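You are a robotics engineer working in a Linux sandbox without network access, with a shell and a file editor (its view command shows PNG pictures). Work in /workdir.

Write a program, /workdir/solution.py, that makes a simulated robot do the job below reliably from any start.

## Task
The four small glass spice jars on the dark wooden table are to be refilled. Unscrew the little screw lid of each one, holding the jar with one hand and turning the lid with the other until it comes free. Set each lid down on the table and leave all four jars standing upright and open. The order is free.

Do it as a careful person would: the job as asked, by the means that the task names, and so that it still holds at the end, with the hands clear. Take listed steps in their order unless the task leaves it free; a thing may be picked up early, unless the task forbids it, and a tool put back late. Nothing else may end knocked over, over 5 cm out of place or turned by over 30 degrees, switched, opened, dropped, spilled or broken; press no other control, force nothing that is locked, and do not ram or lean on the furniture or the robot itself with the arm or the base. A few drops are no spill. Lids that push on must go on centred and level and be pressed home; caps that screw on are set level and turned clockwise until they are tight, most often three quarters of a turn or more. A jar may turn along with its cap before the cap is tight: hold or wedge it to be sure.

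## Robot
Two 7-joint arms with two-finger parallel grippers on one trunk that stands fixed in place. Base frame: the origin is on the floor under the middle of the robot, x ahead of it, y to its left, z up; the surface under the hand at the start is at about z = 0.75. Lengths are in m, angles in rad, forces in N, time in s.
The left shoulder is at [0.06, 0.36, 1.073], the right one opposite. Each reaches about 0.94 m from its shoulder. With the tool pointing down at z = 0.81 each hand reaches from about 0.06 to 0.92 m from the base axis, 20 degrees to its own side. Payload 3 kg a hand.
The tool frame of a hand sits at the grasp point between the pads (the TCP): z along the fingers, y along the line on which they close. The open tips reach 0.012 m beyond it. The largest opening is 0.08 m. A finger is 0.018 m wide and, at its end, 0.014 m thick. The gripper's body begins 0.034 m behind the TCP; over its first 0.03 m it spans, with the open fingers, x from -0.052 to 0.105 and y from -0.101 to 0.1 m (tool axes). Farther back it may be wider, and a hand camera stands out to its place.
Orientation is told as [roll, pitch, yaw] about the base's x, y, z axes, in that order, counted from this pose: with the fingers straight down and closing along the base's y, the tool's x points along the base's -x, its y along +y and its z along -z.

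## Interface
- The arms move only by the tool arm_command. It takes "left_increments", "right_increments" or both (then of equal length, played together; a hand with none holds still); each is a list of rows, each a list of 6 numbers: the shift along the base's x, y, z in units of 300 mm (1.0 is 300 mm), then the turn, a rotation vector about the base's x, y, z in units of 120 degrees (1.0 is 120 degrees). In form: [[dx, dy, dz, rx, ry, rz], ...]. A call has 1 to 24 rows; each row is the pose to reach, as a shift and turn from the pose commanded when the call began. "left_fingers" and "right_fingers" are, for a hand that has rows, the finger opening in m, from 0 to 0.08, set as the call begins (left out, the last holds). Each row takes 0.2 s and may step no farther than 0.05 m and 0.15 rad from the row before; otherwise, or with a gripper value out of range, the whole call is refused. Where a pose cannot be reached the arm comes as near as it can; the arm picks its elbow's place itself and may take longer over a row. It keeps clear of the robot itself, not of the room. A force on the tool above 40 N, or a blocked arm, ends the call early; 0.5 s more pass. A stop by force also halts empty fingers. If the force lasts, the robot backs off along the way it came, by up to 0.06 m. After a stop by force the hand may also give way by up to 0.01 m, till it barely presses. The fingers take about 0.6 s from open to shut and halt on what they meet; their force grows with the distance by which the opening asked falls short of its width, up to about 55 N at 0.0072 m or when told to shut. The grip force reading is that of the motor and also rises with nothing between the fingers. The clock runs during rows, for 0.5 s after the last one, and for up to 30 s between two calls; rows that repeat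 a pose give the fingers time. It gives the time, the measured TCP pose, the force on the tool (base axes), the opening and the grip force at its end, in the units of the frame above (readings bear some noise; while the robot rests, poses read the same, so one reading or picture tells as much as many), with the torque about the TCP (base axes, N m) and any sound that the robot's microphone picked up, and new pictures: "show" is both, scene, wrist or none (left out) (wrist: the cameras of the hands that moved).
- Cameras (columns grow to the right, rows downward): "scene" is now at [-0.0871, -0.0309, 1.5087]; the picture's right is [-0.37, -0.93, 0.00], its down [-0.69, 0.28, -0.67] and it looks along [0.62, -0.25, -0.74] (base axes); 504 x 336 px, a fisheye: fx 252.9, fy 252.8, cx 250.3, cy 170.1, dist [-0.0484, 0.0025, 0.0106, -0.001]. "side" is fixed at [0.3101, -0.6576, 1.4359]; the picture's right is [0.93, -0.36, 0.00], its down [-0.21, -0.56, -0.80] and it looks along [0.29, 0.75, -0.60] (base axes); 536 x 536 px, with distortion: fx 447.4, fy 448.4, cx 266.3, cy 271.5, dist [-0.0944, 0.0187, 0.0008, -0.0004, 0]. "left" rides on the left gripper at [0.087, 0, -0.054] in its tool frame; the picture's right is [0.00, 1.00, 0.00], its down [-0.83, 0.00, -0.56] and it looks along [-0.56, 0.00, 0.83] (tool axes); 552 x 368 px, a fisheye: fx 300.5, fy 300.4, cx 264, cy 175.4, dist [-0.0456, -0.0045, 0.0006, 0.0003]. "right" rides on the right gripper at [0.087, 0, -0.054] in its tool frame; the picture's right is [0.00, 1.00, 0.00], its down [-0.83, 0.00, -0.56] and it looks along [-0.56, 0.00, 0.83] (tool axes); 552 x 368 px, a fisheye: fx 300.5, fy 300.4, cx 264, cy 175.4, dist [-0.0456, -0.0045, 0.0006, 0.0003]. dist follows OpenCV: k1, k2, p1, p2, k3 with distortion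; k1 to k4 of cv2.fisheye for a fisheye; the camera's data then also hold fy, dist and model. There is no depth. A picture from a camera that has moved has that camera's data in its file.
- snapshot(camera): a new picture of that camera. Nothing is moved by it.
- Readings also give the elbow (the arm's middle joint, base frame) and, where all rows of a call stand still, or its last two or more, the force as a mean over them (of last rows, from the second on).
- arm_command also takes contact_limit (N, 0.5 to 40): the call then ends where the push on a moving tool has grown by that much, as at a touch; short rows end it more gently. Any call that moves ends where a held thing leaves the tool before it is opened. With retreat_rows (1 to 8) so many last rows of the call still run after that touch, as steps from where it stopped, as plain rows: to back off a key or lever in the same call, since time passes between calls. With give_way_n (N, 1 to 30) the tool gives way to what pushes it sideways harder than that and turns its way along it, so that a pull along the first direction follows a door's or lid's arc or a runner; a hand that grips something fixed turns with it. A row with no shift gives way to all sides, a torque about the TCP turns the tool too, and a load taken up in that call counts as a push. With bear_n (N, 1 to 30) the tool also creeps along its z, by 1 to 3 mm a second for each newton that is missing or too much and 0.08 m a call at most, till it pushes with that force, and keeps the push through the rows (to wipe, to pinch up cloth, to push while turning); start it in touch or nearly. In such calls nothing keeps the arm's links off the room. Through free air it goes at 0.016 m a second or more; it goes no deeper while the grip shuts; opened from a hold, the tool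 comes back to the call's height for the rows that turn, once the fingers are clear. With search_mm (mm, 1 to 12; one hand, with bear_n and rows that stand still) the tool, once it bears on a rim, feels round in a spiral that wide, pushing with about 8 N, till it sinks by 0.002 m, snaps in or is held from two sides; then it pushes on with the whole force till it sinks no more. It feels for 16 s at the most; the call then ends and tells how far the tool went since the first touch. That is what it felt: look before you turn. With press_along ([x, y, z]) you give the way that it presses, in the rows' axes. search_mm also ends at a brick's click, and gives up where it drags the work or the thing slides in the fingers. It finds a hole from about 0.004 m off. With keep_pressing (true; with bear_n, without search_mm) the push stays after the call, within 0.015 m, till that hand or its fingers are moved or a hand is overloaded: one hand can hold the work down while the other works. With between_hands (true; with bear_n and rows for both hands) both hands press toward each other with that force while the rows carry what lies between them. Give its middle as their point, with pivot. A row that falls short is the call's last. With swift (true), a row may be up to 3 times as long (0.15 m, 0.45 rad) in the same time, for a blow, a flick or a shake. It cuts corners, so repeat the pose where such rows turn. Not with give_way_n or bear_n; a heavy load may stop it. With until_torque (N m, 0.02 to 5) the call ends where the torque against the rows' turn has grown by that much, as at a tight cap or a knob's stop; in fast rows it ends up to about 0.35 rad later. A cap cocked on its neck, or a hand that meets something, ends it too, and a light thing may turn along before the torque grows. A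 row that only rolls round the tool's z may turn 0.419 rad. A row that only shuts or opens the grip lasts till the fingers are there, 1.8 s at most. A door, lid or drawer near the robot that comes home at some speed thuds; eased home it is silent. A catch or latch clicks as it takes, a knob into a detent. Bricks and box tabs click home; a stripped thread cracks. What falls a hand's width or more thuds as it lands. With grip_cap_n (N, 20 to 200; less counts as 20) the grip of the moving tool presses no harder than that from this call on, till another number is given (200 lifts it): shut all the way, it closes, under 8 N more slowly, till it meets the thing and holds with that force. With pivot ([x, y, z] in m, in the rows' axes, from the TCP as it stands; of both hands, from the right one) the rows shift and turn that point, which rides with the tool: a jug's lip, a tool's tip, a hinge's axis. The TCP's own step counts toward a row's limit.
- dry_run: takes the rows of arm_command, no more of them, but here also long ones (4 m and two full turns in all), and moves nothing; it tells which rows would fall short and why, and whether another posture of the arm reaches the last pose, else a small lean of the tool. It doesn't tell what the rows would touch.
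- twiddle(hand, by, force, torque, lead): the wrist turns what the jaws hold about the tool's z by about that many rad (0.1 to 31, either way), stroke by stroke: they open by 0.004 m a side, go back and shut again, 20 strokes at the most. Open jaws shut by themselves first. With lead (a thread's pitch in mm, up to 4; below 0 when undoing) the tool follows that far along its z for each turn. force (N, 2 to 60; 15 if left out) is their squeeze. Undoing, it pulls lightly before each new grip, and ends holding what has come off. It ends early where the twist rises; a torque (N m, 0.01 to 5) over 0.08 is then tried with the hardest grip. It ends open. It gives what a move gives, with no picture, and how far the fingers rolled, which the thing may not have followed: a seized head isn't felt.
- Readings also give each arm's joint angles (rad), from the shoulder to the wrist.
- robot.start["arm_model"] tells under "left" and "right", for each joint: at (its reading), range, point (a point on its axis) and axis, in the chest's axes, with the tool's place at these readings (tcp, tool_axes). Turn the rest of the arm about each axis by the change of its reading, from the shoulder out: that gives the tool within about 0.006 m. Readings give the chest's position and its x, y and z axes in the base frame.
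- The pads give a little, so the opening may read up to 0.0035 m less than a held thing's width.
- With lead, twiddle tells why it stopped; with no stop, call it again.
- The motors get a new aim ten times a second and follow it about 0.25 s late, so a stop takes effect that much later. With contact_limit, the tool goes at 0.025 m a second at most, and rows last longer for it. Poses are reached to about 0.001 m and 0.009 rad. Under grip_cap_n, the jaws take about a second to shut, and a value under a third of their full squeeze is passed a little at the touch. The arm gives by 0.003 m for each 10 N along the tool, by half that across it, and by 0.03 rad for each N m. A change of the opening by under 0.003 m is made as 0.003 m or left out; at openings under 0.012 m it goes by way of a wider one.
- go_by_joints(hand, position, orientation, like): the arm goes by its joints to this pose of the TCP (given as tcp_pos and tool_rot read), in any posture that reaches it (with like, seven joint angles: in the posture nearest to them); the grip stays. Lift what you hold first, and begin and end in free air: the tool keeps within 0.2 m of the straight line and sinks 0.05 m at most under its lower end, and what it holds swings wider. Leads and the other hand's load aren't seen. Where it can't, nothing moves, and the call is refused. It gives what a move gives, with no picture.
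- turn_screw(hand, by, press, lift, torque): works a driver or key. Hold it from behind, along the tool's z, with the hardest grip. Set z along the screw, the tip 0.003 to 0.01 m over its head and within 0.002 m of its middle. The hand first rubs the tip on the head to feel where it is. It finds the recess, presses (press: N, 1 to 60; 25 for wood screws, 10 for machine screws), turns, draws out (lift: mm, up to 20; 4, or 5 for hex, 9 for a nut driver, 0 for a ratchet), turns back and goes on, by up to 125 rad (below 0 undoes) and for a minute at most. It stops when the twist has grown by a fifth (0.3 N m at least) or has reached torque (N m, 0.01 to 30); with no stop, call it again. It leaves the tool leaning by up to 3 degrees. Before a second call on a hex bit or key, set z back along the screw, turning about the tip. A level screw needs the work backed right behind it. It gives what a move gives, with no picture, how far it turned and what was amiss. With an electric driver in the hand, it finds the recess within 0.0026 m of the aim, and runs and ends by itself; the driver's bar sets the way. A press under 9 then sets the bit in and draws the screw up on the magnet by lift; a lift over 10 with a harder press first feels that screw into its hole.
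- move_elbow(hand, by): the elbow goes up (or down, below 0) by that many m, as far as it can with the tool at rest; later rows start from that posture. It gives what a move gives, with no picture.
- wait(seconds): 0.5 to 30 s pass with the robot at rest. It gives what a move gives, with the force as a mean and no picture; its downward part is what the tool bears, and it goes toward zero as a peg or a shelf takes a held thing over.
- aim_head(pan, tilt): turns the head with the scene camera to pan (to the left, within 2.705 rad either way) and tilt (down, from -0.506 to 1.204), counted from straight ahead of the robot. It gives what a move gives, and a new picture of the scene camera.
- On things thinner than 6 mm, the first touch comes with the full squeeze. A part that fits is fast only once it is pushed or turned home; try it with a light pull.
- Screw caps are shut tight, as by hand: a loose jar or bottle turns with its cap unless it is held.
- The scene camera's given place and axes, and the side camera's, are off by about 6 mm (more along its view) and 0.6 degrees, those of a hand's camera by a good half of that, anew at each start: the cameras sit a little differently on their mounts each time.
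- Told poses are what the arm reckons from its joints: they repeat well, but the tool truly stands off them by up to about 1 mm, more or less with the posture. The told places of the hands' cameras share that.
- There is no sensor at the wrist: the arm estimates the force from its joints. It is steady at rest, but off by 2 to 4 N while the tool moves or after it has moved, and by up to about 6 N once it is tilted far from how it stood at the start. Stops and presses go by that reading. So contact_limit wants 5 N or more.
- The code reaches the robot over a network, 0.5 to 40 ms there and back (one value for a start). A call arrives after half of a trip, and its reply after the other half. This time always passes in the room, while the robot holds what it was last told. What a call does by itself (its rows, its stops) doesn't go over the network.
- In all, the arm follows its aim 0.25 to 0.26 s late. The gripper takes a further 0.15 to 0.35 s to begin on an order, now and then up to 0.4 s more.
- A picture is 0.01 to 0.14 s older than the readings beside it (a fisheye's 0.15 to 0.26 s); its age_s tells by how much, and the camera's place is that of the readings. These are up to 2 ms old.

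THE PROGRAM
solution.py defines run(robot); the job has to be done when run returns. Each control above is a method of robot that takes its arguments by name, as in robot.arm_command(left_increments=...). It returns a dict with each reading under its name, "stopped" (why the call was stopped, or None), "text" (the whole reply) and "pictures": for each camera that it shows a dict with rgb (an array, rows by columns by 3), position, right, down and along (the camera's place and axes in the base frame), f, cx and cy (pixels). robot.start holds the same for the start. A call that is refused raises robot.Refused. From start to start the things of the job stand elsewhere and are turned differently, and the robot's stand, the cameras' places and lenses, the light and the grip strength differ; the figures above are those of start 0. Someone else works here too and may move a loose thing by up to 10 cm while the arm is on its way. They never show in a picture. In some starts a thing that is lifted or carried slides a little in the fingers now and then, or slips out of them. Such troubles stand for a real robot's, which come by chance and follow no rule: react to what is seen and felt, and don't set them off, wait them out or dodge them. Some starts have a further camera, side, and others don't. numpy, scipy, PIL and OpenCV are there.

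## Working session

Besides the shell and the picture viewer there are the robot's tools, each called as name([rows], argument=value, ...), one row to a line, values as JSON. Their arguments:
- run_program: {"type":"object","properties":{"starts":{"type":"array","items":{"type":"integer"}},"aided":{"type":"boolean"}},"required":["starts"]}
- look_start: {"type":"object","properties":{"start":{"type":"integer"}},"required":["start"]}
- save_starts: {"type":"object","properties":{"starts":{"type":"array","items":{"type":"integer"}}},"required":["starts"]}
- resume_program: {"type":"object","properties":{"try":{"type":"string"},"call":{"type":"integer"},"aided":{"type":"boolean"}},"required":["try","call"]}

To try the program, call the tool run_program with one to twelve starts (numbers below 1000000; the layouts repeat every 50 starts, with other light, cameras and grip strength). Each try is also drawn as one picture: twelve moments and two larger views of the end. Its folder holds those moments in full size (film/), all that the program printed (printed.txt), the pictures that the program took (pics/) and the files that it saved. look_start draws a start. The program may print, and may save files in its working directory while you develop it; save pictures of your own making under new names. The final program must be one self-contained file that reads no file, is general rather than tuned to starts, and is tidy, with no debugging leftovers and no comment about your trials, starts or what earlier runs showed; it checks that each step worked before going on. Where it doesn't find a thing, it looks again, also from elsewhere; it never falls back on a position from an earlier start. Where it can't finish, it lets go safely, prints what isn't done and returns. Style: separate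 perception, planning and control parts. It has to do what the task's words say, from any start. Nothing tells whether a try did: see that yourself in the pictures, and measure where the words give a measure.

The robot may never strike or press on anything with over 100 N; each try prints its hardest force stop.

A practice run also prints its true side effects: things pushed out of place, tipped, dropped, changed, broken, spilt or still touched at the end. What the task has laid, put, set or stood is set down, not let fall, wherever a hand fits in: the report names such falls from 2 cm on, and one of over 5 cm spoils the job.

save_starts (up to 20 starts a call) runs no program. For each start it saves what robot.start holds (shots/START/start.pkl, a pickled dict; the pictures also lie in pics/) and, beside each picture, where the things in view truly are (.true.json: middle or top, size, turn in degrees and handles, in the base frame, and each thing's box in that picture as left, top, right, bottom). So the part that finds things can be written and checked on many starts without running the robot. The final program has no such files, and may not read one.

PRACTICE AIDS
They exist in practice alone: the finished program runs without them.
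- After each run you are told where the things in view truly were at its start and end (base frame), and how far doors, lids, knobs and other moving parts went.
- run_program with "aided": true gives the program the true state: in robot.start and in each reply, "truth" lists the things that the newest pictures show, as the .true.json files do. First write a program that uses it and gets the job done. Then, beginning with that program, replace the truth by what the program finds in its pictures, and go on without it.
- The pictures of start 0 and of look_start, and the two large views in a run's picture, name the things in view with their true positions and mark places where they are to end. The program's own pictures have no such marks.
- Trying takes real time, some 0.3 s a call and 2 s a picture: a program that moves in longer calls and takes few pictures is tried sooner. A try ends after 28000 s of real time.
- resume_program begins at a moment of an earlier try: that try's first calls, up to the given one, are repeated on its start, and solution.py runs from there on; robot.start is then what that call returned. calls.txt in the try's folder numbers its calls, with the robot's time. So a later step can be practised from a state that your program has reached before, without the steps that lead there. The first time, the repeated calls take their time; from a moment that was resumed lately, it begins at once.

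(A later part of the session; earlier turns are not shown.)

run_program(starts=[504,506,511,512,517,518,519,520,523,526,528,531])

```text
start 504: the program ran to its end; ended at 514 s after 317 calls; force stops 0; side effects: none; picture: runs/026_start504/film.png
truly, at the start (base frame, m): spice jar middle [0.423, 0.156, 0.8], turned 55.0 degrees; spice jar middle [0.413, -0.16, 0.8], turned -173.0 degrees; spice jar middle [0.529, 0.237, 0.8], turned -120.0 degrees; spice jar middle [0.536, 0.062, 0.8], turned 98.0 degrees; lid middle [0.529, 0.237, 0.844], turned -120.0 degrees; pumpkin middle [0.547, 0.471, 0.837], turned -92.0 degrees; lid middle [0.423, 0.156, 0.844], turned 55.0 degrees; lid middle [0.413, -0.16, 0.844], turned -173.0 degrees; lid middle [0.536, 0.062, 0.844], turned 98.0 degrees; walnut middle [0.873, -0.124, 0.771], turned 178.0 degrees; walnut middle [0.884, -0.171, 0.771], turned 27.0 degrees; quince middle [0.885, 0.312, 0.797], turned -159.0 degrees
truly, at the end (base frame, m): spice jar middle [0.422, 0.156, 0.8], turned 54.0 degrees; spice jar middle [0.412, -0.161, 0.8], turned -173.0 degrees; spice jar middle [0.544, 0.234, 0.8], turned -115.0 degrees; spice jar middle [0.537, 0.062, 0.8], turned 98.0 degrees
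All four jars stand open, and their lids lie on the table.

start 506: the program ran to its end; ended at 421 s after 263 calls; force stops 0; side effects: none; picture: runs/026_start506/film.png
truly, at the start (base frame, m): spice jar middle [0.478, -0.248, 0.8], turned 129.0 degrees; spice jar middle [0.455, -0.158, 0.8], turned 0.0 degrees; spice jar middle [0.553, 0.025, 0.8], turned -32.0 degrees; spice jar middle [0.571, -0.242, 0.8], turned -5.0 degrees; lid middle [0.553, 0.025, 0.844], turned -32.0 degrees; lid middle [0.455, -0.158, 0.844], turned 0.0 degrees; lid middle [0.478, -0.248, 0.844], turned 129.0 degrees; lid middle [0.571, -0.242, 0.844], turned -5.0 degrees; walnut middle [0.831, 0.044, 0.772], turned -91.0 degrees; walnut middle [0.839, -0.038, 0.771], turned -173.0 degrees; walnut middle [0.872, 0.047, 0.771], turned -164.0 degrees; walnut middle [0.872, -0.004, 0.771], turned 35.0 degrees; walnut middle [0.857, -0.083, 0.771], turned 36.0 degrees; quince middle [0.796, 0.299, 0.795], turned -166.0 degrees; walnut crate middle [0.894, 0.033, 0.785], turned -83.0 degrees; walnut middle [0.884, 0.138, 0.772], turned 75.0 degrees
truly, at the end (base frame, m): spice jar middle [0.478, -0.248, 0.8], turned 129.0 degrees; spice jar middle [0.455, -0.157, 0.8], turned 5.0 degrees; spice jar middle [0.553, 0.025, 0.8], turned -32.0 degrees; spice jar middle [0.571, -0.242, 0.8], turned -6.0 degrees; pumpkin middle [0.425, 0.5, 0.837], turned -83.0 degrees
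All four jars stand open, and their lids lie on the table.

start 511: the program ran to its end; ended at 592 s after 369 calls; force stops 0; side effects: none; picture: runs/026_start511/film.png
truly, at the start (base frame, m): spice jar middle [0.366, 0.01, 0.8], turned 46.0 degrees; spice jar middle [0.59, -0.235, 0.8], turned 171.0 degrees; spice jar middle [0.567, -0.006, 0.8], turned -48.0 degrees; spice jar middle [0.753, -0.332, 0.8], turned 173.0 degrees; lid middle [0.59, -0.235, 0.844], turned 171.0 degrees; lid middle [0.567, -0.006, 0.844], turned -48.0 degrees; lid middle [0.753, -0.332, 0.844], turned 173.0 degrees; quince middle [0.849, 0.172, 0.795], turned -175.0 degrees; lid middle [0.366, 0.01, 0.844], turned 46.0 degrees; quince middle [0.85, 0.268, 0.797], turned -158.0 degrees; walnut middle [0.866, -0.044, 0.771], turned -80.0 degrees; walnut middle [0.844, -0.085, 0.772], turned -99.0 degrees; quince middle [0.941, 0.168, 0.797], turned -23.0 degrees; walnut middle [0.912, -0.001, 0.772], turned 67.0 degrees; walnut middle [0.886, -0.089, 0.771], turned -172.0 degrees; pumpkin middle [0.512, 0.426, 0.837], turned -92.0 degrees
truly, at the end (base frame, m): spice jar middle [0.369, 0.011, 0.8], turned 45.0 degrees; spice jar middle [0.59, -0.235, 0.8], turned 170.0 degrees; spice jar middle [0.566, -0.006, 0.8], turned -46.0 degrees; spice jar middle [0.754, -0.332, 0.8], turned 170.0 degrees; pumpkin middle [0.512, 0.426, 0.837], turned -92.0 degrees
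Looking again, because the lid slid out of the right hand.
All four jars stand open, and their lids lie on the table.

start 512: the program ran to its end; ended at 420 s after 256 calls; force stops 0; side effects: none; picture: runs/026_start512/film.png
truly, at the start (base frame, m): spice jar middle [0.598, 0.118, 0.8], turned 40.0 degrees; spice jar middle [0.446, -0.025, 0.8], turned 179.0 degrees; spice jar middle [0.636, 0.252, 0.8], turned 179.0 degrees; spice jar middle [0.705, -0.227, 0.8], turned 156.0 degrees; lid middle [0.636, 0.252, 0.844], turned 179.0 degrees; lid middle [0.446, -0.025, 0.844], turned 179.0 degrees; lid middle [0.598, 0.118, 0.844], turned 40.0 degrees; lid middle [0.705, -0.227, 0.844], turned 156.0 degrees; pumpkin middle [0.531, 0.478, 0.837], turned -90.0 degrees; quince middle [0.875, 0.235, 0.795], turned -173.0 degrees; quince middle [0.874, 0.331, 0.797], turned -157.0 degrees; quince middle [0.875, 0.425, 0.797], turned -55.0 degrees
truly, at the end (base frame, m): spice jar middle [0.598, 0.118, 0.8], turned 39.0 degrees; spice jar middle [0.446, -0.025, 0.8], turned 178.0 degrees; spice jar middle [0.634, 0.249, 0.8], turned -178.0 degrees; spice jar middle [0.705, -0.227, 0.8], turned 157.0 degrees
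All four jars stand open, and their lids lie on the table.

start 517: the program ran to its end; ended at 714 s after 433 calls; force stops 0; side effects: none; picture: runs/026_start517/film.png
truly, at the start (base frame, m): spice jar middle [0.505, 0.385, 0.8], turned 86.0 degrees; spice jar middle [0.598, 0.035, 0.8], turned -2.0 degrees; spice jar middle [0.505, 0.18, 0.8], turned 137.0 degrees; spice jar middle [0.588, 0.238, 0.8], turned 166.0 degrees; lid middle [0.505, 0.385, 0.844], turned 86.0 degrees; lid middle [0.505, 0.18, 0.844], turned 137.0 degrees; lid middle [0.588, 0.238, 0.844], turned 166.0 degrees; pumpkin middle [0.421, 0.525, 0.837], turned -85.0 degrees; lid middle [0.598, 0.035, 0.844], turned -2.0 degrees; quince middle [0.775, 0.409, 0.797], turned -152.0 degrees; quince middle [0.785, 0.313, 0.795], turned -168.0 degrees; quince middle [0.768, 0.503, 0.797], turned -50.0 degrees; walnut middle [0.811, 0.057, 0.772], turned -92.0 degrees; walnut middle [0.817, -0.025, 0.771], turned -175.0 degrees; walnut middle [0.833, -0.071, 0.771], turned 34.0 degrees; walnut middle [0.828, 0.1, 0.771], turned -73.0 degrees
truly, at the end (base frame, m): spice jar middle [0.504, 0.378, 0.8], turned 86.0 degrees; spice jar middle [0.598, 0.035, 0.8], turned -2.0 degrees; spice jar middle [0.503, 0.182, 0.8], turned 137.0 degrees; spice jar middle [0.589, 0.239, 0.8], turned 168.0 degrees
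Looking again, because go_by_joints was refused: it found no way there; nothing moved.
Looking again, because the left camera does not show the open jar at x = 0.36, y = 0.20.
Looking again, because the left camera does not show the open jar at x = 0.36, y = 0.20.
All four jars stand open, and their lids lie on the table.

start 518: the program ran to its end; ended at 619 s after 373 calls; force stops 0; side effects: none; picture: runs/026_start518/film.png
truly, at the start (base frame, m): spice jar middle [0.567, 0.115, 0.8], turned -165.0 degrees; spice jar middle [0.67, 0.077, 0.8], turned 42.0 degrees; spice jar middle [0.511, 0.261, 0.8], turned -64.0 degrees; spice jar middle [0.768, 0.07, 0.8], turned 95.0 degrees; pumpkin middle [0.52, 0.48, 0.837], turned -88.0 degrees; lid middle [0.511, 0.261, 0.844], turned -64.0 degrees; lid middle [0.67, 0.077, 0.844], turned 42.0 degrees; lid middle [0.768, 0.07, 0.844], turned 95.0 degrees; lid middle [0.567, 0.115, 0.844], turned -165.0 degrees; walnut middle [0.883, -0.093, 0.771], turned -178.0 degrees; walnut middle [0.897, -0.139, 0.771], turned 31.0 degrees; quince middle [0.865, 0.437, 0.797], turned -53.0 degrees; quince middle [0.867, 0.343, 0.797], turned -155.0 degrees; walnut middle [0.882, -0.01, 0.772], turned -96.0 degrees; quince middle [0.862, 0.535, 0.797], turned 119.0 degrees; walnut middle [0.919, -0.062, 0.771], turned 30.0 degrees
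truly, at the end (base frame, m): spice jar middle [0.567, 0.115, 0.8], turned -165.0 degrees; spice jar middle [0.67, 0.076, 0.8], turned 42.0 degrees; spice jar middle [0.51, 0.261, 0.8], turned -63.0 degrees; spice jar middle [0.768, 0.072, 0.8], turned 95.0 degrees
All four jars stand open, and their lids lie on the table.

start 519: the program ran to its end; ended at 498 s after 304 calls; force stops 0; side effects: none; picture: runs/026_start519/film.png
truly, at the start (base frame, m): spice jar middle [0.398, 0.178, 0.8], turned -100.0 degrees; spice jar middle [0.397, -0.019, 0.8], turned 76.0 degrees; spice jar middle [0.547, 0.175, 0.8], turned 123.0 degrees; spice jar middle [0.886, -0.165, 0.8], turned 143.0 degrees; lid middle [0.547, 0.175, 0.844], turned 123.0 degrees; lid middle [0.398, 0.178, 0.844], turned -100.0 degrees; lid middle [0.397, -0.019, 0.844], turned 76.0 degrees; pumpkin middle [0.429, 0.506, 0.837], turned -83.0 degrees; lid middle [0.886, -0.165, 0.844], turned 143.0 degrees; quince middle [0.8, 0.306, 0.795], turned -166.0 degrees; quince middle [0.787, 0.401, 0.797], turned -150.0 degrees; walnut middle [0.861, -0.076, 0.771], turned 36.0 degrees; walnut middle [0.843, -0.031, 0.771], turned -173.0 degrees; quince middle [0.776, 0.495, 0.797], turned -48.0 degrees; walnut middle [0.85, 0.095, 0.771], turned -71.0 degrees; walnut middle [0.834, 0.051, 0.772], turned -91.0 degrees
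truly, at the end (base frame, m): spice jar middle [0.398, 0.178, 0.8], turned -95.0 degrees; spice jar middle [0.398, -0.019, 0.8], turned 77.0 degrees; spice jar middle [0.547, 0.175, 0.8], turned 124.0 degrees; spice jar middle [0.896, -0.183, 0.8], turned 143.0 degrees; pumpkin middle [0.429, 0.506, 0.837], turned -83.0 degrees
All four jars stand open, and their lids lie on the table.

start 520: the program ran to its end; ended at 488 s after 298 calls; force stops 0; side effects: spice jar broken; spilled 37 ml or g; something was spilt; picture: runs/026_start520/film.png
truly, at the start (base frame, m): spice jar middle [0.353, 0.042, 0.8], turned 37.0 degrees; spice jar middle [0.401, 0.18, 0.8], turned -45.0 degrees; spice jar middle [0.623, 0.147, 0.8], turned 21.0 degrees; spice jar middle [0.503, -0.093, 0.8], turned 178.0 degrees; pumpkin middle [0.532, 0.479, 0.837], turned -96.0 degrees; lid middle [0.503, -0.093, 0.844], turned 178.0 degrees; lid middle [0.623, 0.147, 0.844], turned 21.0 degrees; lid middle [0.401, 0.18, 0.844], turned -45.0 degrees; walnut middle [0.819, -0.136, 0.771], turned 174.0 degrees; walnut middle [0.828, -0.054, 0.772], turned -103.0 degrees; walnut middle [0.826, -0.184, 0.771], turned 24.0 degrees; lid middle [0.353, 0.042, 0.844], turned 37.0 degrees; quince middle [0.869, 0.392, 0.797], turned -60.0 degrees; walnut middle [0.859, -0.11, 0.771], turned 23.0 degrees; quince middle [0.859, 0.298, 0.797], turned -162.0 degrees; walnut middle [0.853, -0.015, 0.771], turned -84.0 degrees
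truly, at the end (base frame, m): spice jar middle [0.353, 0.041, 0.8], turned 38.0 degrees; spice jar middle [-7.247, -136.035, -59.959], turned -47.0 degrees; spice jar middle [0.625, 0.148, 0.8], turned 24.0 degrees; spice jar middle [0.502, -0.094, 0.8], turned 177.0 degrees
Not done: the open jar at x = 0.40, y = 0.18 is no longer seen.

start 523: the program ran to its end; ended at 496 s after 303 calls; force stops 0; side effects: none; picture: runs/026_start523/film.png
truly, at the start (base frame, m): spice jar middle [0.408, 0.082, 0.8], turned -146.0 degrees; spice jar middle [0.489, -0.278, 0.8], turned -80.0 degrees; spice jar middle [0.801, -0.215, 0.8], turned 77.0 degrees; spice jar middle [0.661, -0.272, 0.8], turned 67.0 degrees; lid middle [0.408, 0.082, 0.844], turned -146.0 degrees; lid middle [0.489, -0.278, 0.844], turned -80.0 degrees; lid middle [0.661, -0.272, 0.844], turned 67.0 degrees; lid middle [0.801, -0.215, 0.844], turned 77.0 degrees; walnut middle [0.875, -0.017, 0.772], turned -98.0 degrees; quince middle [0.875, 0.241, 0.795], turned -174.0 degrees; pumpkin middle [0.534, 0.488, 0.837], turned -91.0 degrees; walnut middle [0.896, 0.025, 0.771], turned -79.0 degrees
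truly, at the end (base frame, m): spice jar middle [0.408, 0.082, 0.8], turned -146.0 degrees; spice jar middle [0.489, -0.278, 0.8], turned -80.0 degrees; spice jar middle [0.787, -0.208, 0.8], turned 84.0 degrees; spice jar middle [0.661, -0.272, 0.8], turned 67.0 degrees
All four jars stand open, and their lids lie on the table.

start 526: the program ran to its end; ended at 667 s after 397 calls; force stops 0; side effects: none; picture: runs/026_start526/film.png
truly, at the start (base frame, m): spice jar middle [0.556, -0.056, 0.8], turned -73.0 degrees; spice jar middle [0.46, 0.099, 0.8], turned 147.0 degrees; spice jar middle [0.663, 0.068, 0.8], turned -18.0 degrees; spice jar middle [0.553, 0.079, 0.8], turned -25.0 degrees; pumpkin middle [0.514, 0.35, 0.837], turned -97.0 degrees; lid middle [0.556, -0.056, 0.844], turned -73.0 degrees; lid middle [0.553, 0.079, 0.844], turned -25.0 degrees; lid middle [0.46, 0.099, 0.844], turned 147.0 degrees; quince middle [0.861, 0.353, 0.797], turned 110.0 degrees; lid middle [0.663, 0.068, 0.844], turned -18.0 degrees; quince middle [0.849, 0.256, 0.797], turned -62.0 degrees; quince middle [0.837, 0.163, 0.797], turned -164.0 degrees; quince crate middle [0.889, 0.204, 0.8], turned -97.0 degrees; quince middle [0.954, 0.341, 0.797], turned 59.0 degrees; walnut middle [0.799, -0.189, 0.772], turned -104.0 degrees; walnut middle [0.788, -0.271, 0.771], turned 173.0 degrees
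truly, at the end (base frame, m): spice jar middle [0.554, -0.056, 0.8], turned -66.0 degrees; spice jar middle [0.459, 0.099, 0.8], turned 147.0 degrees; spice jar middle [0.664, 0.068, 0.8], turned -18.0 degrees; spice jar middle [0.555, 0.07, 0.8], turned -25.0 degrees; pumpkin middle [0.514, 0.35, 0.837], turned -97.0 degrees
All four jars stand open, and their lids lie on the table.

start 528: the program ran to its end; ended at 494 s after 304 calls; force stops 0; side effects: none; picture: runs/026_start528/film.png
truly, at the start (base frame, m): spice jar middle [0.398, -0.226, 0.8], turned 100.0 degrees; spice jar middle [0.598, -0.177, 0.8], turned -32.0 degrees; spice jar middle [0.517, 0.139, 0.8], turned 118.0 degrees; spice jar middle [0.764, -0.33, 0.8], turned -135.0 degrees; lid middle [0.517, 0.139, 0.844], turned 118.0 degrees; lid middle [0.598, -0.177, 0.844], turned -32.0 degrees; lid middle [0.398, -0.226, 0.844], turned 100.0 degrees; lid middle [0.764, -0.33, 0.844], turned -135.0 degrees; quince middle [0.86, 0.208, 0.795], turned -177.0 degrees; walnut middle [0.87, -0.008, 0.771], turned -82.0 degrees; walnut middle [0.847, -0.049, 0.772], turned -101.0 degrees; quince middle [0.865, 0.305, 0.797], turned -160.0 degrees; walnut middle [0.917, 0.033, 0.772], turned 65.0 degrees; walnut middle [0.888, -0.054, 0.771], turned -174.0 degrees; quince middle [0.952, 0.202, 0.797], turned -25.0 degrees; walnut middle [0.84, -0.131, 0.771], turned 176.0 degrees
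truly, at the end (base frame, m): spice jar middle [0.398, -0.226, 0.8], turned 99.0 degrees; spice jar middle [0.598, -0.178, 0.8], turned -25.0 degrees; spice jar middle [0.516, 0.14, 0.8], turned 119.0 degrees; spice jar middle [0.767, -0.315, 0.8], turned -135.0 degrees
All four jars stand open, and their lids lie on the table.

start 531: the program ran to its end; ended at 507 s after 308 calls; force stops 0; side effects: none; picture: runs/026_start531/film.png
truly, at the start (base frame, m): spice jar middle [0.613, 0.235, 0.8], turned 150.0 degrees; spice jar middle [0.692, -0.133, 0.8], turned 114.0 degrees; spice jar middle [0.465, 0.21, 0.8], turned -154.0 degrees; spice jar middle [0.647, 0.001, 0.8], turned -104.0 degrees; lid middle [0.692, -0.133, 0.844], turned 114.0 degrees; lid middle [0.465, 0.21, 0.844], turned -154.0 degrees; lid middle [0.613, 0.235, 0.844], turned 150.0 degrees; lid middle [0.647, 0.001, 0.844], turned -104.0 degrees; pumpkin middle [0.538, 0.454, 0.837], turned -88.0 degrees; walnut middle [0.907, -0.116, 0.771], turned -178.0 degrees; walnut middle [0.905, -0.033, 0.772], turned -95.0 degrees; walnut middle [0.943, -0.084, 0.771], turned 31.0 degrees
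truly, at the end (base frame, m): spice jar middle [0.614, 0.232, 0.8], turned 151.0 degrees; spice jar middle [0.693, -0.133, 0.8], turned 115.0 degrees; spice jar middle [0.465, 0.21, 0.8], turned -154.0 degrees; spice jar middle [0.647, 0.001, 0.8], turned -104.0 degrees
All four jars stand open, and their lids lie on the table.
```

```bash
cd /workdir; ls; ls runs | tail -20; ls runs/026_start520 runs/026_start520/film; cat runs/026_start520/printed.txt; wc -l runs/026_start520/calls.txt
```

```text
dev
pics
runs
shots
solution.py
start0
024_start329
024_start330
024_start332
024_start333
024_start335
024_start337
025_start338
025_start339
026_start504
026_start506
026_start511
026_start512
026_start517
026_start518
026_start519
026_start520
026_start523
026_start526
026_start528
026_start531
runs/026_start520:
calls.txt
film
film.png
pics
printed.txt
solution.py

runs/026_start520/film:
00_0s.png
01_21s.png
02_38s.png
03_77s.png
04_101s.png
05_130s.png
06_160s.png
07_199s.png
08_245s.png
09_345s.png
10_409s.png
11_488s.png
Not done: the open jar at x = 0.40, y = 0.18 is no longer seen.
298 runs/026_start520/calls.txt
```

```bash
cd /workdir/dev; wc -l p*.py; cat p0_head.py p6*.py
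```

```text
  255 p0_head.py
   70 p1_view.py
  286 p2_lids.py
   86 p3_table.py
   69 p4_things.py
  396 p5_plan.py
  148 p6_control.py
  276 p7_job.py
   24 pulls.py
 1610 total
"""Unscrew the four spice jars and set their lids down on the table.

One hand, held level with its camera up, grips a jar where it stands. The other hand, leaning
away from it, turns the lid in strokes until a light pull lifts it, and sets it down nearby.
A jar that both hands cannot get at is first carried, just above the table, to a place where
they can, and is put back at the end. The table is surveyed after every step, so that a thing
that was moved is found again, and a lid that fell is taken up and set down properly.

Parts: models of the things and the robot, perception, planning, control, the job.
"""
import contextlib
import functools
import heapq
import itertools
from dataclasses import dataclass, field, replace

import cv2
import numpy as np
from scipy import ndimage, optimize
from scipy.spatial.transform import Rotation

# ======================================================================================
# Models of the things and of the robot
# ======================================================================================

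HANDS = ("left", "right")
OTHER = {"left": "right", "right": "left"}
SIDE = {"left": 1.0, "right": -1.0}
UP = np.array([0.0, 0.0, 1.0])

TABLE_Z = 0.75
JAR_COUNT = 4
JAR_RADIUS = 0.0215
JAR_TOP = TABLE_Z + 0.103
NECK_RADIUS = 0.017
RIM_TOP = TABLE_Z + 0.0995
SPICE_TOP = TABLE_Z + 0.065
LID_RADIUS = 0.0195
LID_HEIGHT = 0.018
LAID_LID_TOP = TABLE_Z + LID_HEIGHT
CRATE_TOP = TABLE_Z + 0.105
PUMPKIN_TOP = TABLE_Z + 0.18
IN_PLACE = 0.036

FULL_OPENING = 0.08
FINGERS_DOWN = np.diag([-1.0, 1.0, -1.0])


@dataclass(frozen=True)
class Kind:
    """A kind of thing: the height of the disc that it shows from above, and how it is taken from above."""
    name: str
    top: float
    grip_z: float
    grip_radius: float
    leans: tuple = (0.0, 20.0, -20.0, 35.0)


SHUT_JAR = Kind("shut jar", JAR_TOP, JAR_TOP - 0.006, LID_RADIUS)
OPEN_JAR = Kind("open jar", SPICE_TOP, JAR_TOP - 0.006, NECK_RADIUS)
LID = Kind("lid", LAID_LID_TOP, LAID_LID_TOP - 0.001, LID_RADIUS, leans=(0.0, 20.0, -20.0, 30.0, -45.0))


def turn(axis, angle):
    """Rotation matrices about the x (0), y (1) or z (2) axis."""
    angle = np.asarray(angle, float)
    i, j = (axis + 1) % 3, (axis + 2) % 3
    matrix = np.zeros(angle.shape + (3, 3))
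    matrix[..., axis, axis] = 1.0
    matrix[..., i, i] = matrix[..., j, j] = np.cos(angle)
    matrix[..., j, i] = np.sin(angle)
    matrix[..., i, j] = -np.sin(angle)
    return matrix


def attitude(heading, lean=0.0, roll=0.0):
    """Tool axes with the fingers swung up from straight down by `lean`, toward `heading` (degrees)."""
    heading, lean, roll = np.radians([heading, lean, roll])
    return turn(2, heading) @ turn(1, -lean) @ FINGERS_DOWN @ turn(2, roll)


def direction(heading):
    return np.array([np.cos(np.radians(heading)), np.sin(np.radians(heading)), 0.0])


def at_height(xy, z):
    xy = np.asarray(xy, float)[..., :2]
    return np.concatenate([xy, np.full(xy.shape[:-1] + (1,), z)], axis=-1)


def distance(a, b):
    return np.linalg.norm(np.asarray(a)[..., :2] - np.asarray(b)[..., :2], axis=-1)


def sphere_row(start, end, radius, count):
    return np.column_stack([np.linspace(start, end, count), np.full(count, radius)])


def hand_spheres(opening):
    """The gripper as spheres (x, y, z, radius) in the tool frame."""
    parts = [sphere_row([0, -0.08, -0.065], [0, 0.08, -0.065], 0.024, 9),
             sphere_row([0, -0.075, -0.09], [0, 0.075, -0.09], 0.028, 7),
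             sphere_row([0, -0.07, -0.128], [0, 0.07, -0.128], 0.027, 5),
             sphere_row([-0.039, 0, -0.052], [-0.039, 0, -0.072], 0.017, 3),
             sphere_row([0.04, 0, -0.091], [0.07, 0, -0.078], 0.008, 3),
             sphere_row([0.093, 0, -0.066], [0.093, 0, -0.066], 0.02, 1)]
    for side in (-1, 1):
        pad = opening / 2
        parts += [sphere_row([side * 0.009, -0.09, -0.047], [side * 0.009, 0.09, -0.047], 0.013, 11),
                  sphere_row([0, side * (pad + 0.006), 0.003], [0, side * (pad + 0.006), -0.005], 0.011, 2),
                  sphere_row([0, side * (pad + 0.014), -0.017], [0, side * (pad + 0.015), -0.03], 0.013, 2)]
    return np.vstack(parts)


def place_hand(position, axes, opening):
    spheres = hand_spheres(opening)
    return np.column_stack([position + spheres[:, :3] @ axes.T, spheres[:, 3]])


class Arm:
    """Kinematics and shape of one arm. Points are given for the arm stretched straight up."""

    ELBOW = np.array([0.0825, 0.0, 0.316])
    WRIST = np.array([0.0, 0.0, 0.7])
    TOOL = np.array([-0.088, 0.0, 0.907])
    PIVOTS = (np.zeros(3), np.zeros(3), np.zeros(3), ELBOW, WRIST, WRIST, TOOL)
    AXES = (2, 1, 2, 1, 2, 1, 2)
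    LINKS = {
        0: np.vstack([sphere_row([0, 0, -0.28], [0, 0, -0.06], 0.07, 4),
                      sphere_row([0, -0.065, 0], [0, 0.065, 0], 0.064, 3)]),
        2: np.vstack([sphere_row([0, 0, 0.08], [0, 0, 0.24], 0.062, 4),
                      sphere_row([0.04, 0, 0.28], [0.04, 0, 0.28], 0.065, 1)]),
        3: np.vstack([sphere_row([0.0825, -0.055, 0.316], [0.0825, 0.055, 0.316], 0.06, 3),
                      sphere_row([0.04, 0, 0.36], [0, 0, 0.41], 0.064, 2)]),
        4: np.vstack([sphere_row([0, 0, 0.45], [0, 0.01, 0.52], 0.058, 3),
                      sphere_row([0, 0.055, 0.56], [0, 0.09, 0.64], 0.04, 3),
                      sphere_row([0, 0.04, 0.7], [0, 0.075, 0.7], 0.056, 2)]),
        5: np.vstack([sphere_row([0, 0, 0.7], [-0.045, 0, 0.69], 0.053, 2),
                      sphere_row([-0.088, 0, 0.66], [-0.088, 0, 0.78], 0.047, 6)]),
    }
    UPPER_ARM = slice(0, 12)
    WRIST_AND_HAND = slice(23, None)
    MOVING = slice(7, None)

    def __init__(self, start, hand):
        model = start["arm_model"][hand]
        self.shoulder = np.add(model["point"][0], start["chest position"])
        self.limits = np.array(model["range"])
        self.mirror = np.sign(model["axis"][0][2])
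        self.signs = np.where(np.array(self.AXES) == 2, self.mirror, 1.0)

    def frames(self, joints):
        joints = np.atleast_2d(joints) * self.signs
        axes = np.tile(np.eye(3), (len(joints), 1, 1))
        origin = np.tile(self.shoulder, (len(joints), 1))
        frames = []
        for pivot, axis, angle in zip(self.PIVOTS, self.AXES, joints.T):
            step = turn(axis, angle)
            origin = origin + np.einsum("nij,nj->ni", axes, pivot - step @ pivot)
            axes = axes @ step
            frames.append((axes, origin))
        return frames

    def tool(self, joints):
        axes, origin = self.frames(joints)[-1]
        return axes @ self.TOOL + origin, axes

    def spheres(self, joints, opening=FULL_OPENING):
        """Spheres (posture, sphere, xyzr) that cover the arm and its hand."""
        frames = self.frames(joints)
        links = {k: spheres * [1, self.mirror, 1, 1] for k, spheres in self.LINKS.items()}
        links[6] = hand_spheres(opening) + np.append(self.TOOL, 0)
        parts = []
        for k, spheres in links.items():
            axes, origin = frames[k]
            centres = spheres[:, :3] @ axes.transpose(0, 2, 1) + origin[:, None]
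            radii = np.broadcast_to(spheres[:, 3:], centres.shape[:2] + (1,))
            parts.append(np.concatenate([centres, radii], axis=2))
        return np.concatenate(parts, axis=1)

    def margin(self, joints):
        """How far a posture is from the nearest joint limit, or from a stretched elbow."""
        to_limit = np.minimum(joints - self.limits[:, 0], self.limits[:, 1] - joints).min(-1)
        return np.minimum(to_limit, joints[..., 3] - 0.55)

    def postures(self, position, axes, samples=120):
        """Postures that reach a tool pose, in closed form for a sweep of the last joint."""
        q7 = np.linspace(*self.limits[6], samples) * self.signs[6]
        link6 = axes @ turn(2, -q7)
        wrist = position + link6 @ (self.WRIST - self.TOOL)
        reach = np.einsum("nji,nj->ni", link6, self.shoulder - wrist)
        forearm = self.WRIST - self.ELBOW
        upper, fore = np.linalg.norm(self.ELBOW), np.linalg.norm(forearm)
        cosine = (upper ** 2 + fore ** 2 - (reach ** 2).sum(1)) / (2 * upper * fore)
        q4 = (np.pi - np.arccos(np.clip(cosine, -1, 1))
              + np.arctan2(self.ELBOW[0], self.ELBOW[2]) + np.arctan2(self.ELBOW[0], forearm[2]))
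        bent = turn(1, -q4) @ -self.ELBOW - forearm
        sine = -reach[:, 1] / bent[:, 0]
        valid = (np.abs(cosine) < 1) & (np.abs(sine) < 1)
        found = []
        for q5 in (np.arcsin(np.clip(sine, -1, 1)), np.pi - np.arcsin(np.clip(sine, -1, 1))):
            q6 = np.arctan2(bent[:, 0] * np.cos(q5), bent[:, 2]) - np.arctan2(reach[:, 0], reach[:, 2])
            link3 = link6 @ turn(1, -q6) @ turn(2, -q5) @ turn(1, -q4)
            for s in (1, -1):
                q1 = np.arctan2(s * link3[:, 1, 2], s * link3[:, 0, 2])
                q2 = s * np.arccos(np.clip(link3[:, 2, 2], -1, 1))
                q3 = np.arctan2(s * link3[:, 2, 1], -s * link3[:, 2, 0])
                found.append((np.column_stack([q1, q2, q3, q4, q5, q6, q7]) * self.signs)[valid])
        middle = self.limits.mean(1)
        joints = (np.vstack(found) - middle + np.pi) % (2 * np.pi) - np.pi + middle
        return joints[self.margin(joints) > 0]

    def step_toward(self, joints, position, axes):
        """One damped least-squares step of several postures toward a pose, and the error before it."""
        frames = self.frames(joints)
        tool_axes, origin = frames[-1]
        tool = tool_axes @ self.TOOL + origin
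        twist = Rotation.from_matrix(axes @ tool_axes.transpose(0, 2, 1)).as_rotvec()
        error = np.hstack([position - tool, 0.3 * twist])
        jacobian = np.empty((len(joints), 6, 7))
        for k, (link_axes, link_origin) in enumerate(frames):
            axis = link_axes[:, :, self.AXES[k]] * self.signs[k]
            jacobian[:, :3, k] = np.cross(axis, tool - link_axes @ self.PIVOTS[k] - link_origin)
            jacobian[:, 3:, k] = 0.3 * axis
        transposed = jacobian.transpose(0, 2, 1)
        weights = np.linalg.solve(jacobian @ transposed + 1e-4 * np.eye(6), error[..., None])
        return joints + (transposed @ weights)[..., 0], np.linalg.norm(error, axis=1)

    def follow(self, joints, poses):
        """Postures (start, pose, joint) along poses when the joints move least, and which starts keep up."""
        joints = np.atleast_2d(joints)
        path, keeps_up = [], np.ones(len(joints), bool)
        for position, axes in poses:
            before = joints
            for _ in range(3):
                joints, error = self.step_toward(joints, position, axes)
            keeps_up &= (error < 0.002) & (np.abs(joints - before).max(1) < 0.6)
            path.append(joints)
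        return np.stack(path, axis=1), keeps_up


def between(start, end, step=0.04, angle_step=0.25):
    """Poses along the straight way from one pose to another, without the first."""
    shift = end[0] - start[0]
    twist = Rotation.from_matrix(end[1] @ start[1].T).as_rotvec()
    count = int(np.ceil(max(np.linalg.norm(shift) / step, np.linalg.norm(twist) / angle_step, 1)))
    return [(start[0] + shift * k / count, Rotation.from_rotvec(twist * k / count).as_matrix() @ start[1])
            for k in range(1, count + 1)]


def along(poses, step=0.04, angle_step=0.25):
    """Poses along the straight ways that join several poses, without the first."""
    return [pose for start, end in zip(poses, poses[1:]) for pose in between(start, end, step, angle_step)]


# ======================================================================================
# Control
# ======================================================================================

class Trouble(Exception):
    """A step did not go as planned."""


def persistently(step, *arguments):
    """Do a step that is safe to repeat, up to three times if it is cut short."""
    for _ in range(2):
        with contextlib.suppress(Trouble):
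            return step(*arguments)
    return step(*arguments)


class Body:
    """Moves the robot, keeps its latest readings, and checks that each move arrived."""

    ROW_SHIFT, ROW_TURN, ROWS_PER_CALL = 0.3, np.radians(120.0), 20

    def __init__(self, robot):
        self.robot = robot
        self.state = dict(robot.start)
        self.arms = {hand: Arm(robot.start, hand) for hand in HANDS}
        self.aims = {hand: self.pose(hand) for hand in HANDS}

    def pose(self, hand):
        axes = Rotation.from_euler("xyz", self.state[f"{hand}_tool_rot"]).as_matrix() @ FINGERS_DOWN
        return np.array(self.state[f"{hand}_tcp_pos"], float), axes

    def joints(self, hand):
        return np.array(self.state[f"{hand}_joint angles"], float)

    def width(self, hand):
        return self.state[f"{hand}_gripper_width"]

    def force(self, hand):
        return np.array(self.state[f"{hand}_force"], float)

    def spheres(self):
        return np.vstack([self.arms[hand].spheres(self.joints(hand), self.width(hand))[0] for hand in HANDS])

    def call(self, control, **arguments):
        try:
            reply = getattr(self.robot, control)(**arguments)
        except self.robot.Refused as refusal:
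            raise Trouble(f"{control} was refused: {refusal}") from refusal
        self.state.update(reply)
        return reply

    def settle(self):
        self.call("wait", seconds=0.5)

    def picture(self, camera):
        return self.call("snapshot", camera=camera)["pictures"][camera]

    def move(self, hand, poses, step=0.03, **options):
        """Go straight from pose to pose. Gives the reason if the move was stopped, else None."""
        way = along([self.aims[hand]] + poses, step, 0.13)
        for first in range(0, len(way), self.ROWS_PER_CALL):
            part = way[first:first + self.ROWS_PER_CALL]
            position, axes = self.aims[hand]
            rows = [np.append((p - position) / self.ROW_SHIFT,
                              Rotation.from_matrix(a @ axes.T).as_rotvec() / self.ROW_TURN).tolist() for p, a in part]
            stopped = self.call("arm_command", **{f"{hand}_increments": rows}, **options)["stopped"]
            self.aims[hand] = self.pose(hand) if stopped else part[-1]
            if stopped:
                return stopped
        return None

    def check_arrival(self, hand, stopped):
        (position, axes), (aim, aim_axes) = self.pose(hand), self.aims[hand]
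        if stopped or np.linalg.norm(position - aim) > 0.008 or np.abs(axes - aim_axes).max() > 0.08:
            self.aims[hand] = position, axes
            raise Trouble(f"the {hand} hand did not arrive: {stopped or 'it fell short'}")

    def go(self, hand, poses, step=0.03, **options):
        self.check_arrival(hand, self.move(hand, poses, step, **options))

    def feel_way(self, hand, poses):
        """Go slowly, and give up at a touch."""
        self.go(hand, poses, 0.008, contact_limit=8.0)

    def swing(self, hand, pose, joints):
        """Go to a pose by the joints, into a given posture."""
        orientation = Rotation.from_matrix(pose[1] @ FINGERS_DOWN).as_euler("xyz")
        reply = self.call("go_by_joints", hand=hand, position=pose[0].tolist(), orientation=orientation.tolist(),
                          like=joints.tolist())
        self.aims[hand] = pose
        self.check_arrival(hand, reply["stopped"])

    def set_fingers(self, hand, opening):
        self.move(hand, [self.aims[hand]], **{f"{hand}_fingers": opening})

    def open(self, hand, opening):
        for _ in range(3):
            if abs(self.width(hand) - opening) < 0.004:
                return
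            self.set_fingers(hand, opening)
        raise Trouble(f"the {hand} hand did not open")

    def let_go(self, hand):
        """Open in two stages and no wider than needed, so that a thing that clings to a pad is hardly dragged."""
        if self.width(hand) < LID_OPENING - 0.009:
            self.open(hand, self.width(hand) + 0.006)
        self.open(hand, max(self.width(hand), LID_OPENING))

    def holds(self, hand, radius):
        return abs(self.width(hand) - 2 * radius + 0.001) < 0.005

    def grip(self, hand, radius):
        self.set_fingers(hand, 0.0)
        if self.width(hand) > 2 * radius + 0.001:
            self.set_fingers(hand, 0.0)
        if not self.holds(hand, radius):
            raise Trouble(f"the {hand} hand shut to {self.width(hand):.4f} m instead of {2 * radius} m")

    def check_load(self, hand, kind):
        if not self.holds(hand, kind.grip_radius):
            raise Trouble(f"the {kind.name} slid out of the {hand} hand")

    def lower(self, hand, kind):
        """Lower a load until something bears it. Gives the tool's height then, or None if nothing did."""
        position, axes = self.aims[hand]
        touched = self.move(hand, [(at_height(position, kind.grip_z - 0.014), axes)], 0.002, contact_limit=6.0)
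        return self.pose(hand)[0][2] if touched else None

    def set_down(self, hand, kind):
        """Rest a load on the table. Gives how far it has slid down in the fingers."""
        self.check_load(hand, kind)
        height = self.lower(hand, kind)
        self.check_load(hand, kind)
        if height is None or height > kind.grip_z + 0.015:
            raise Trouble(f"the {kind.name} did not meet the table where it should")
        return height - kind.grip_z

    @contextlib.contextmanager
    def carrying(self, hand, kind):
        """If the way is cut short with the load still in the hand, lower the load so that it can be let go."""
        try:
            yield
        except Trouble:
            if self.holds(hand, kind.grip_radius):
                self.lower(hand, kind)
            raise
```

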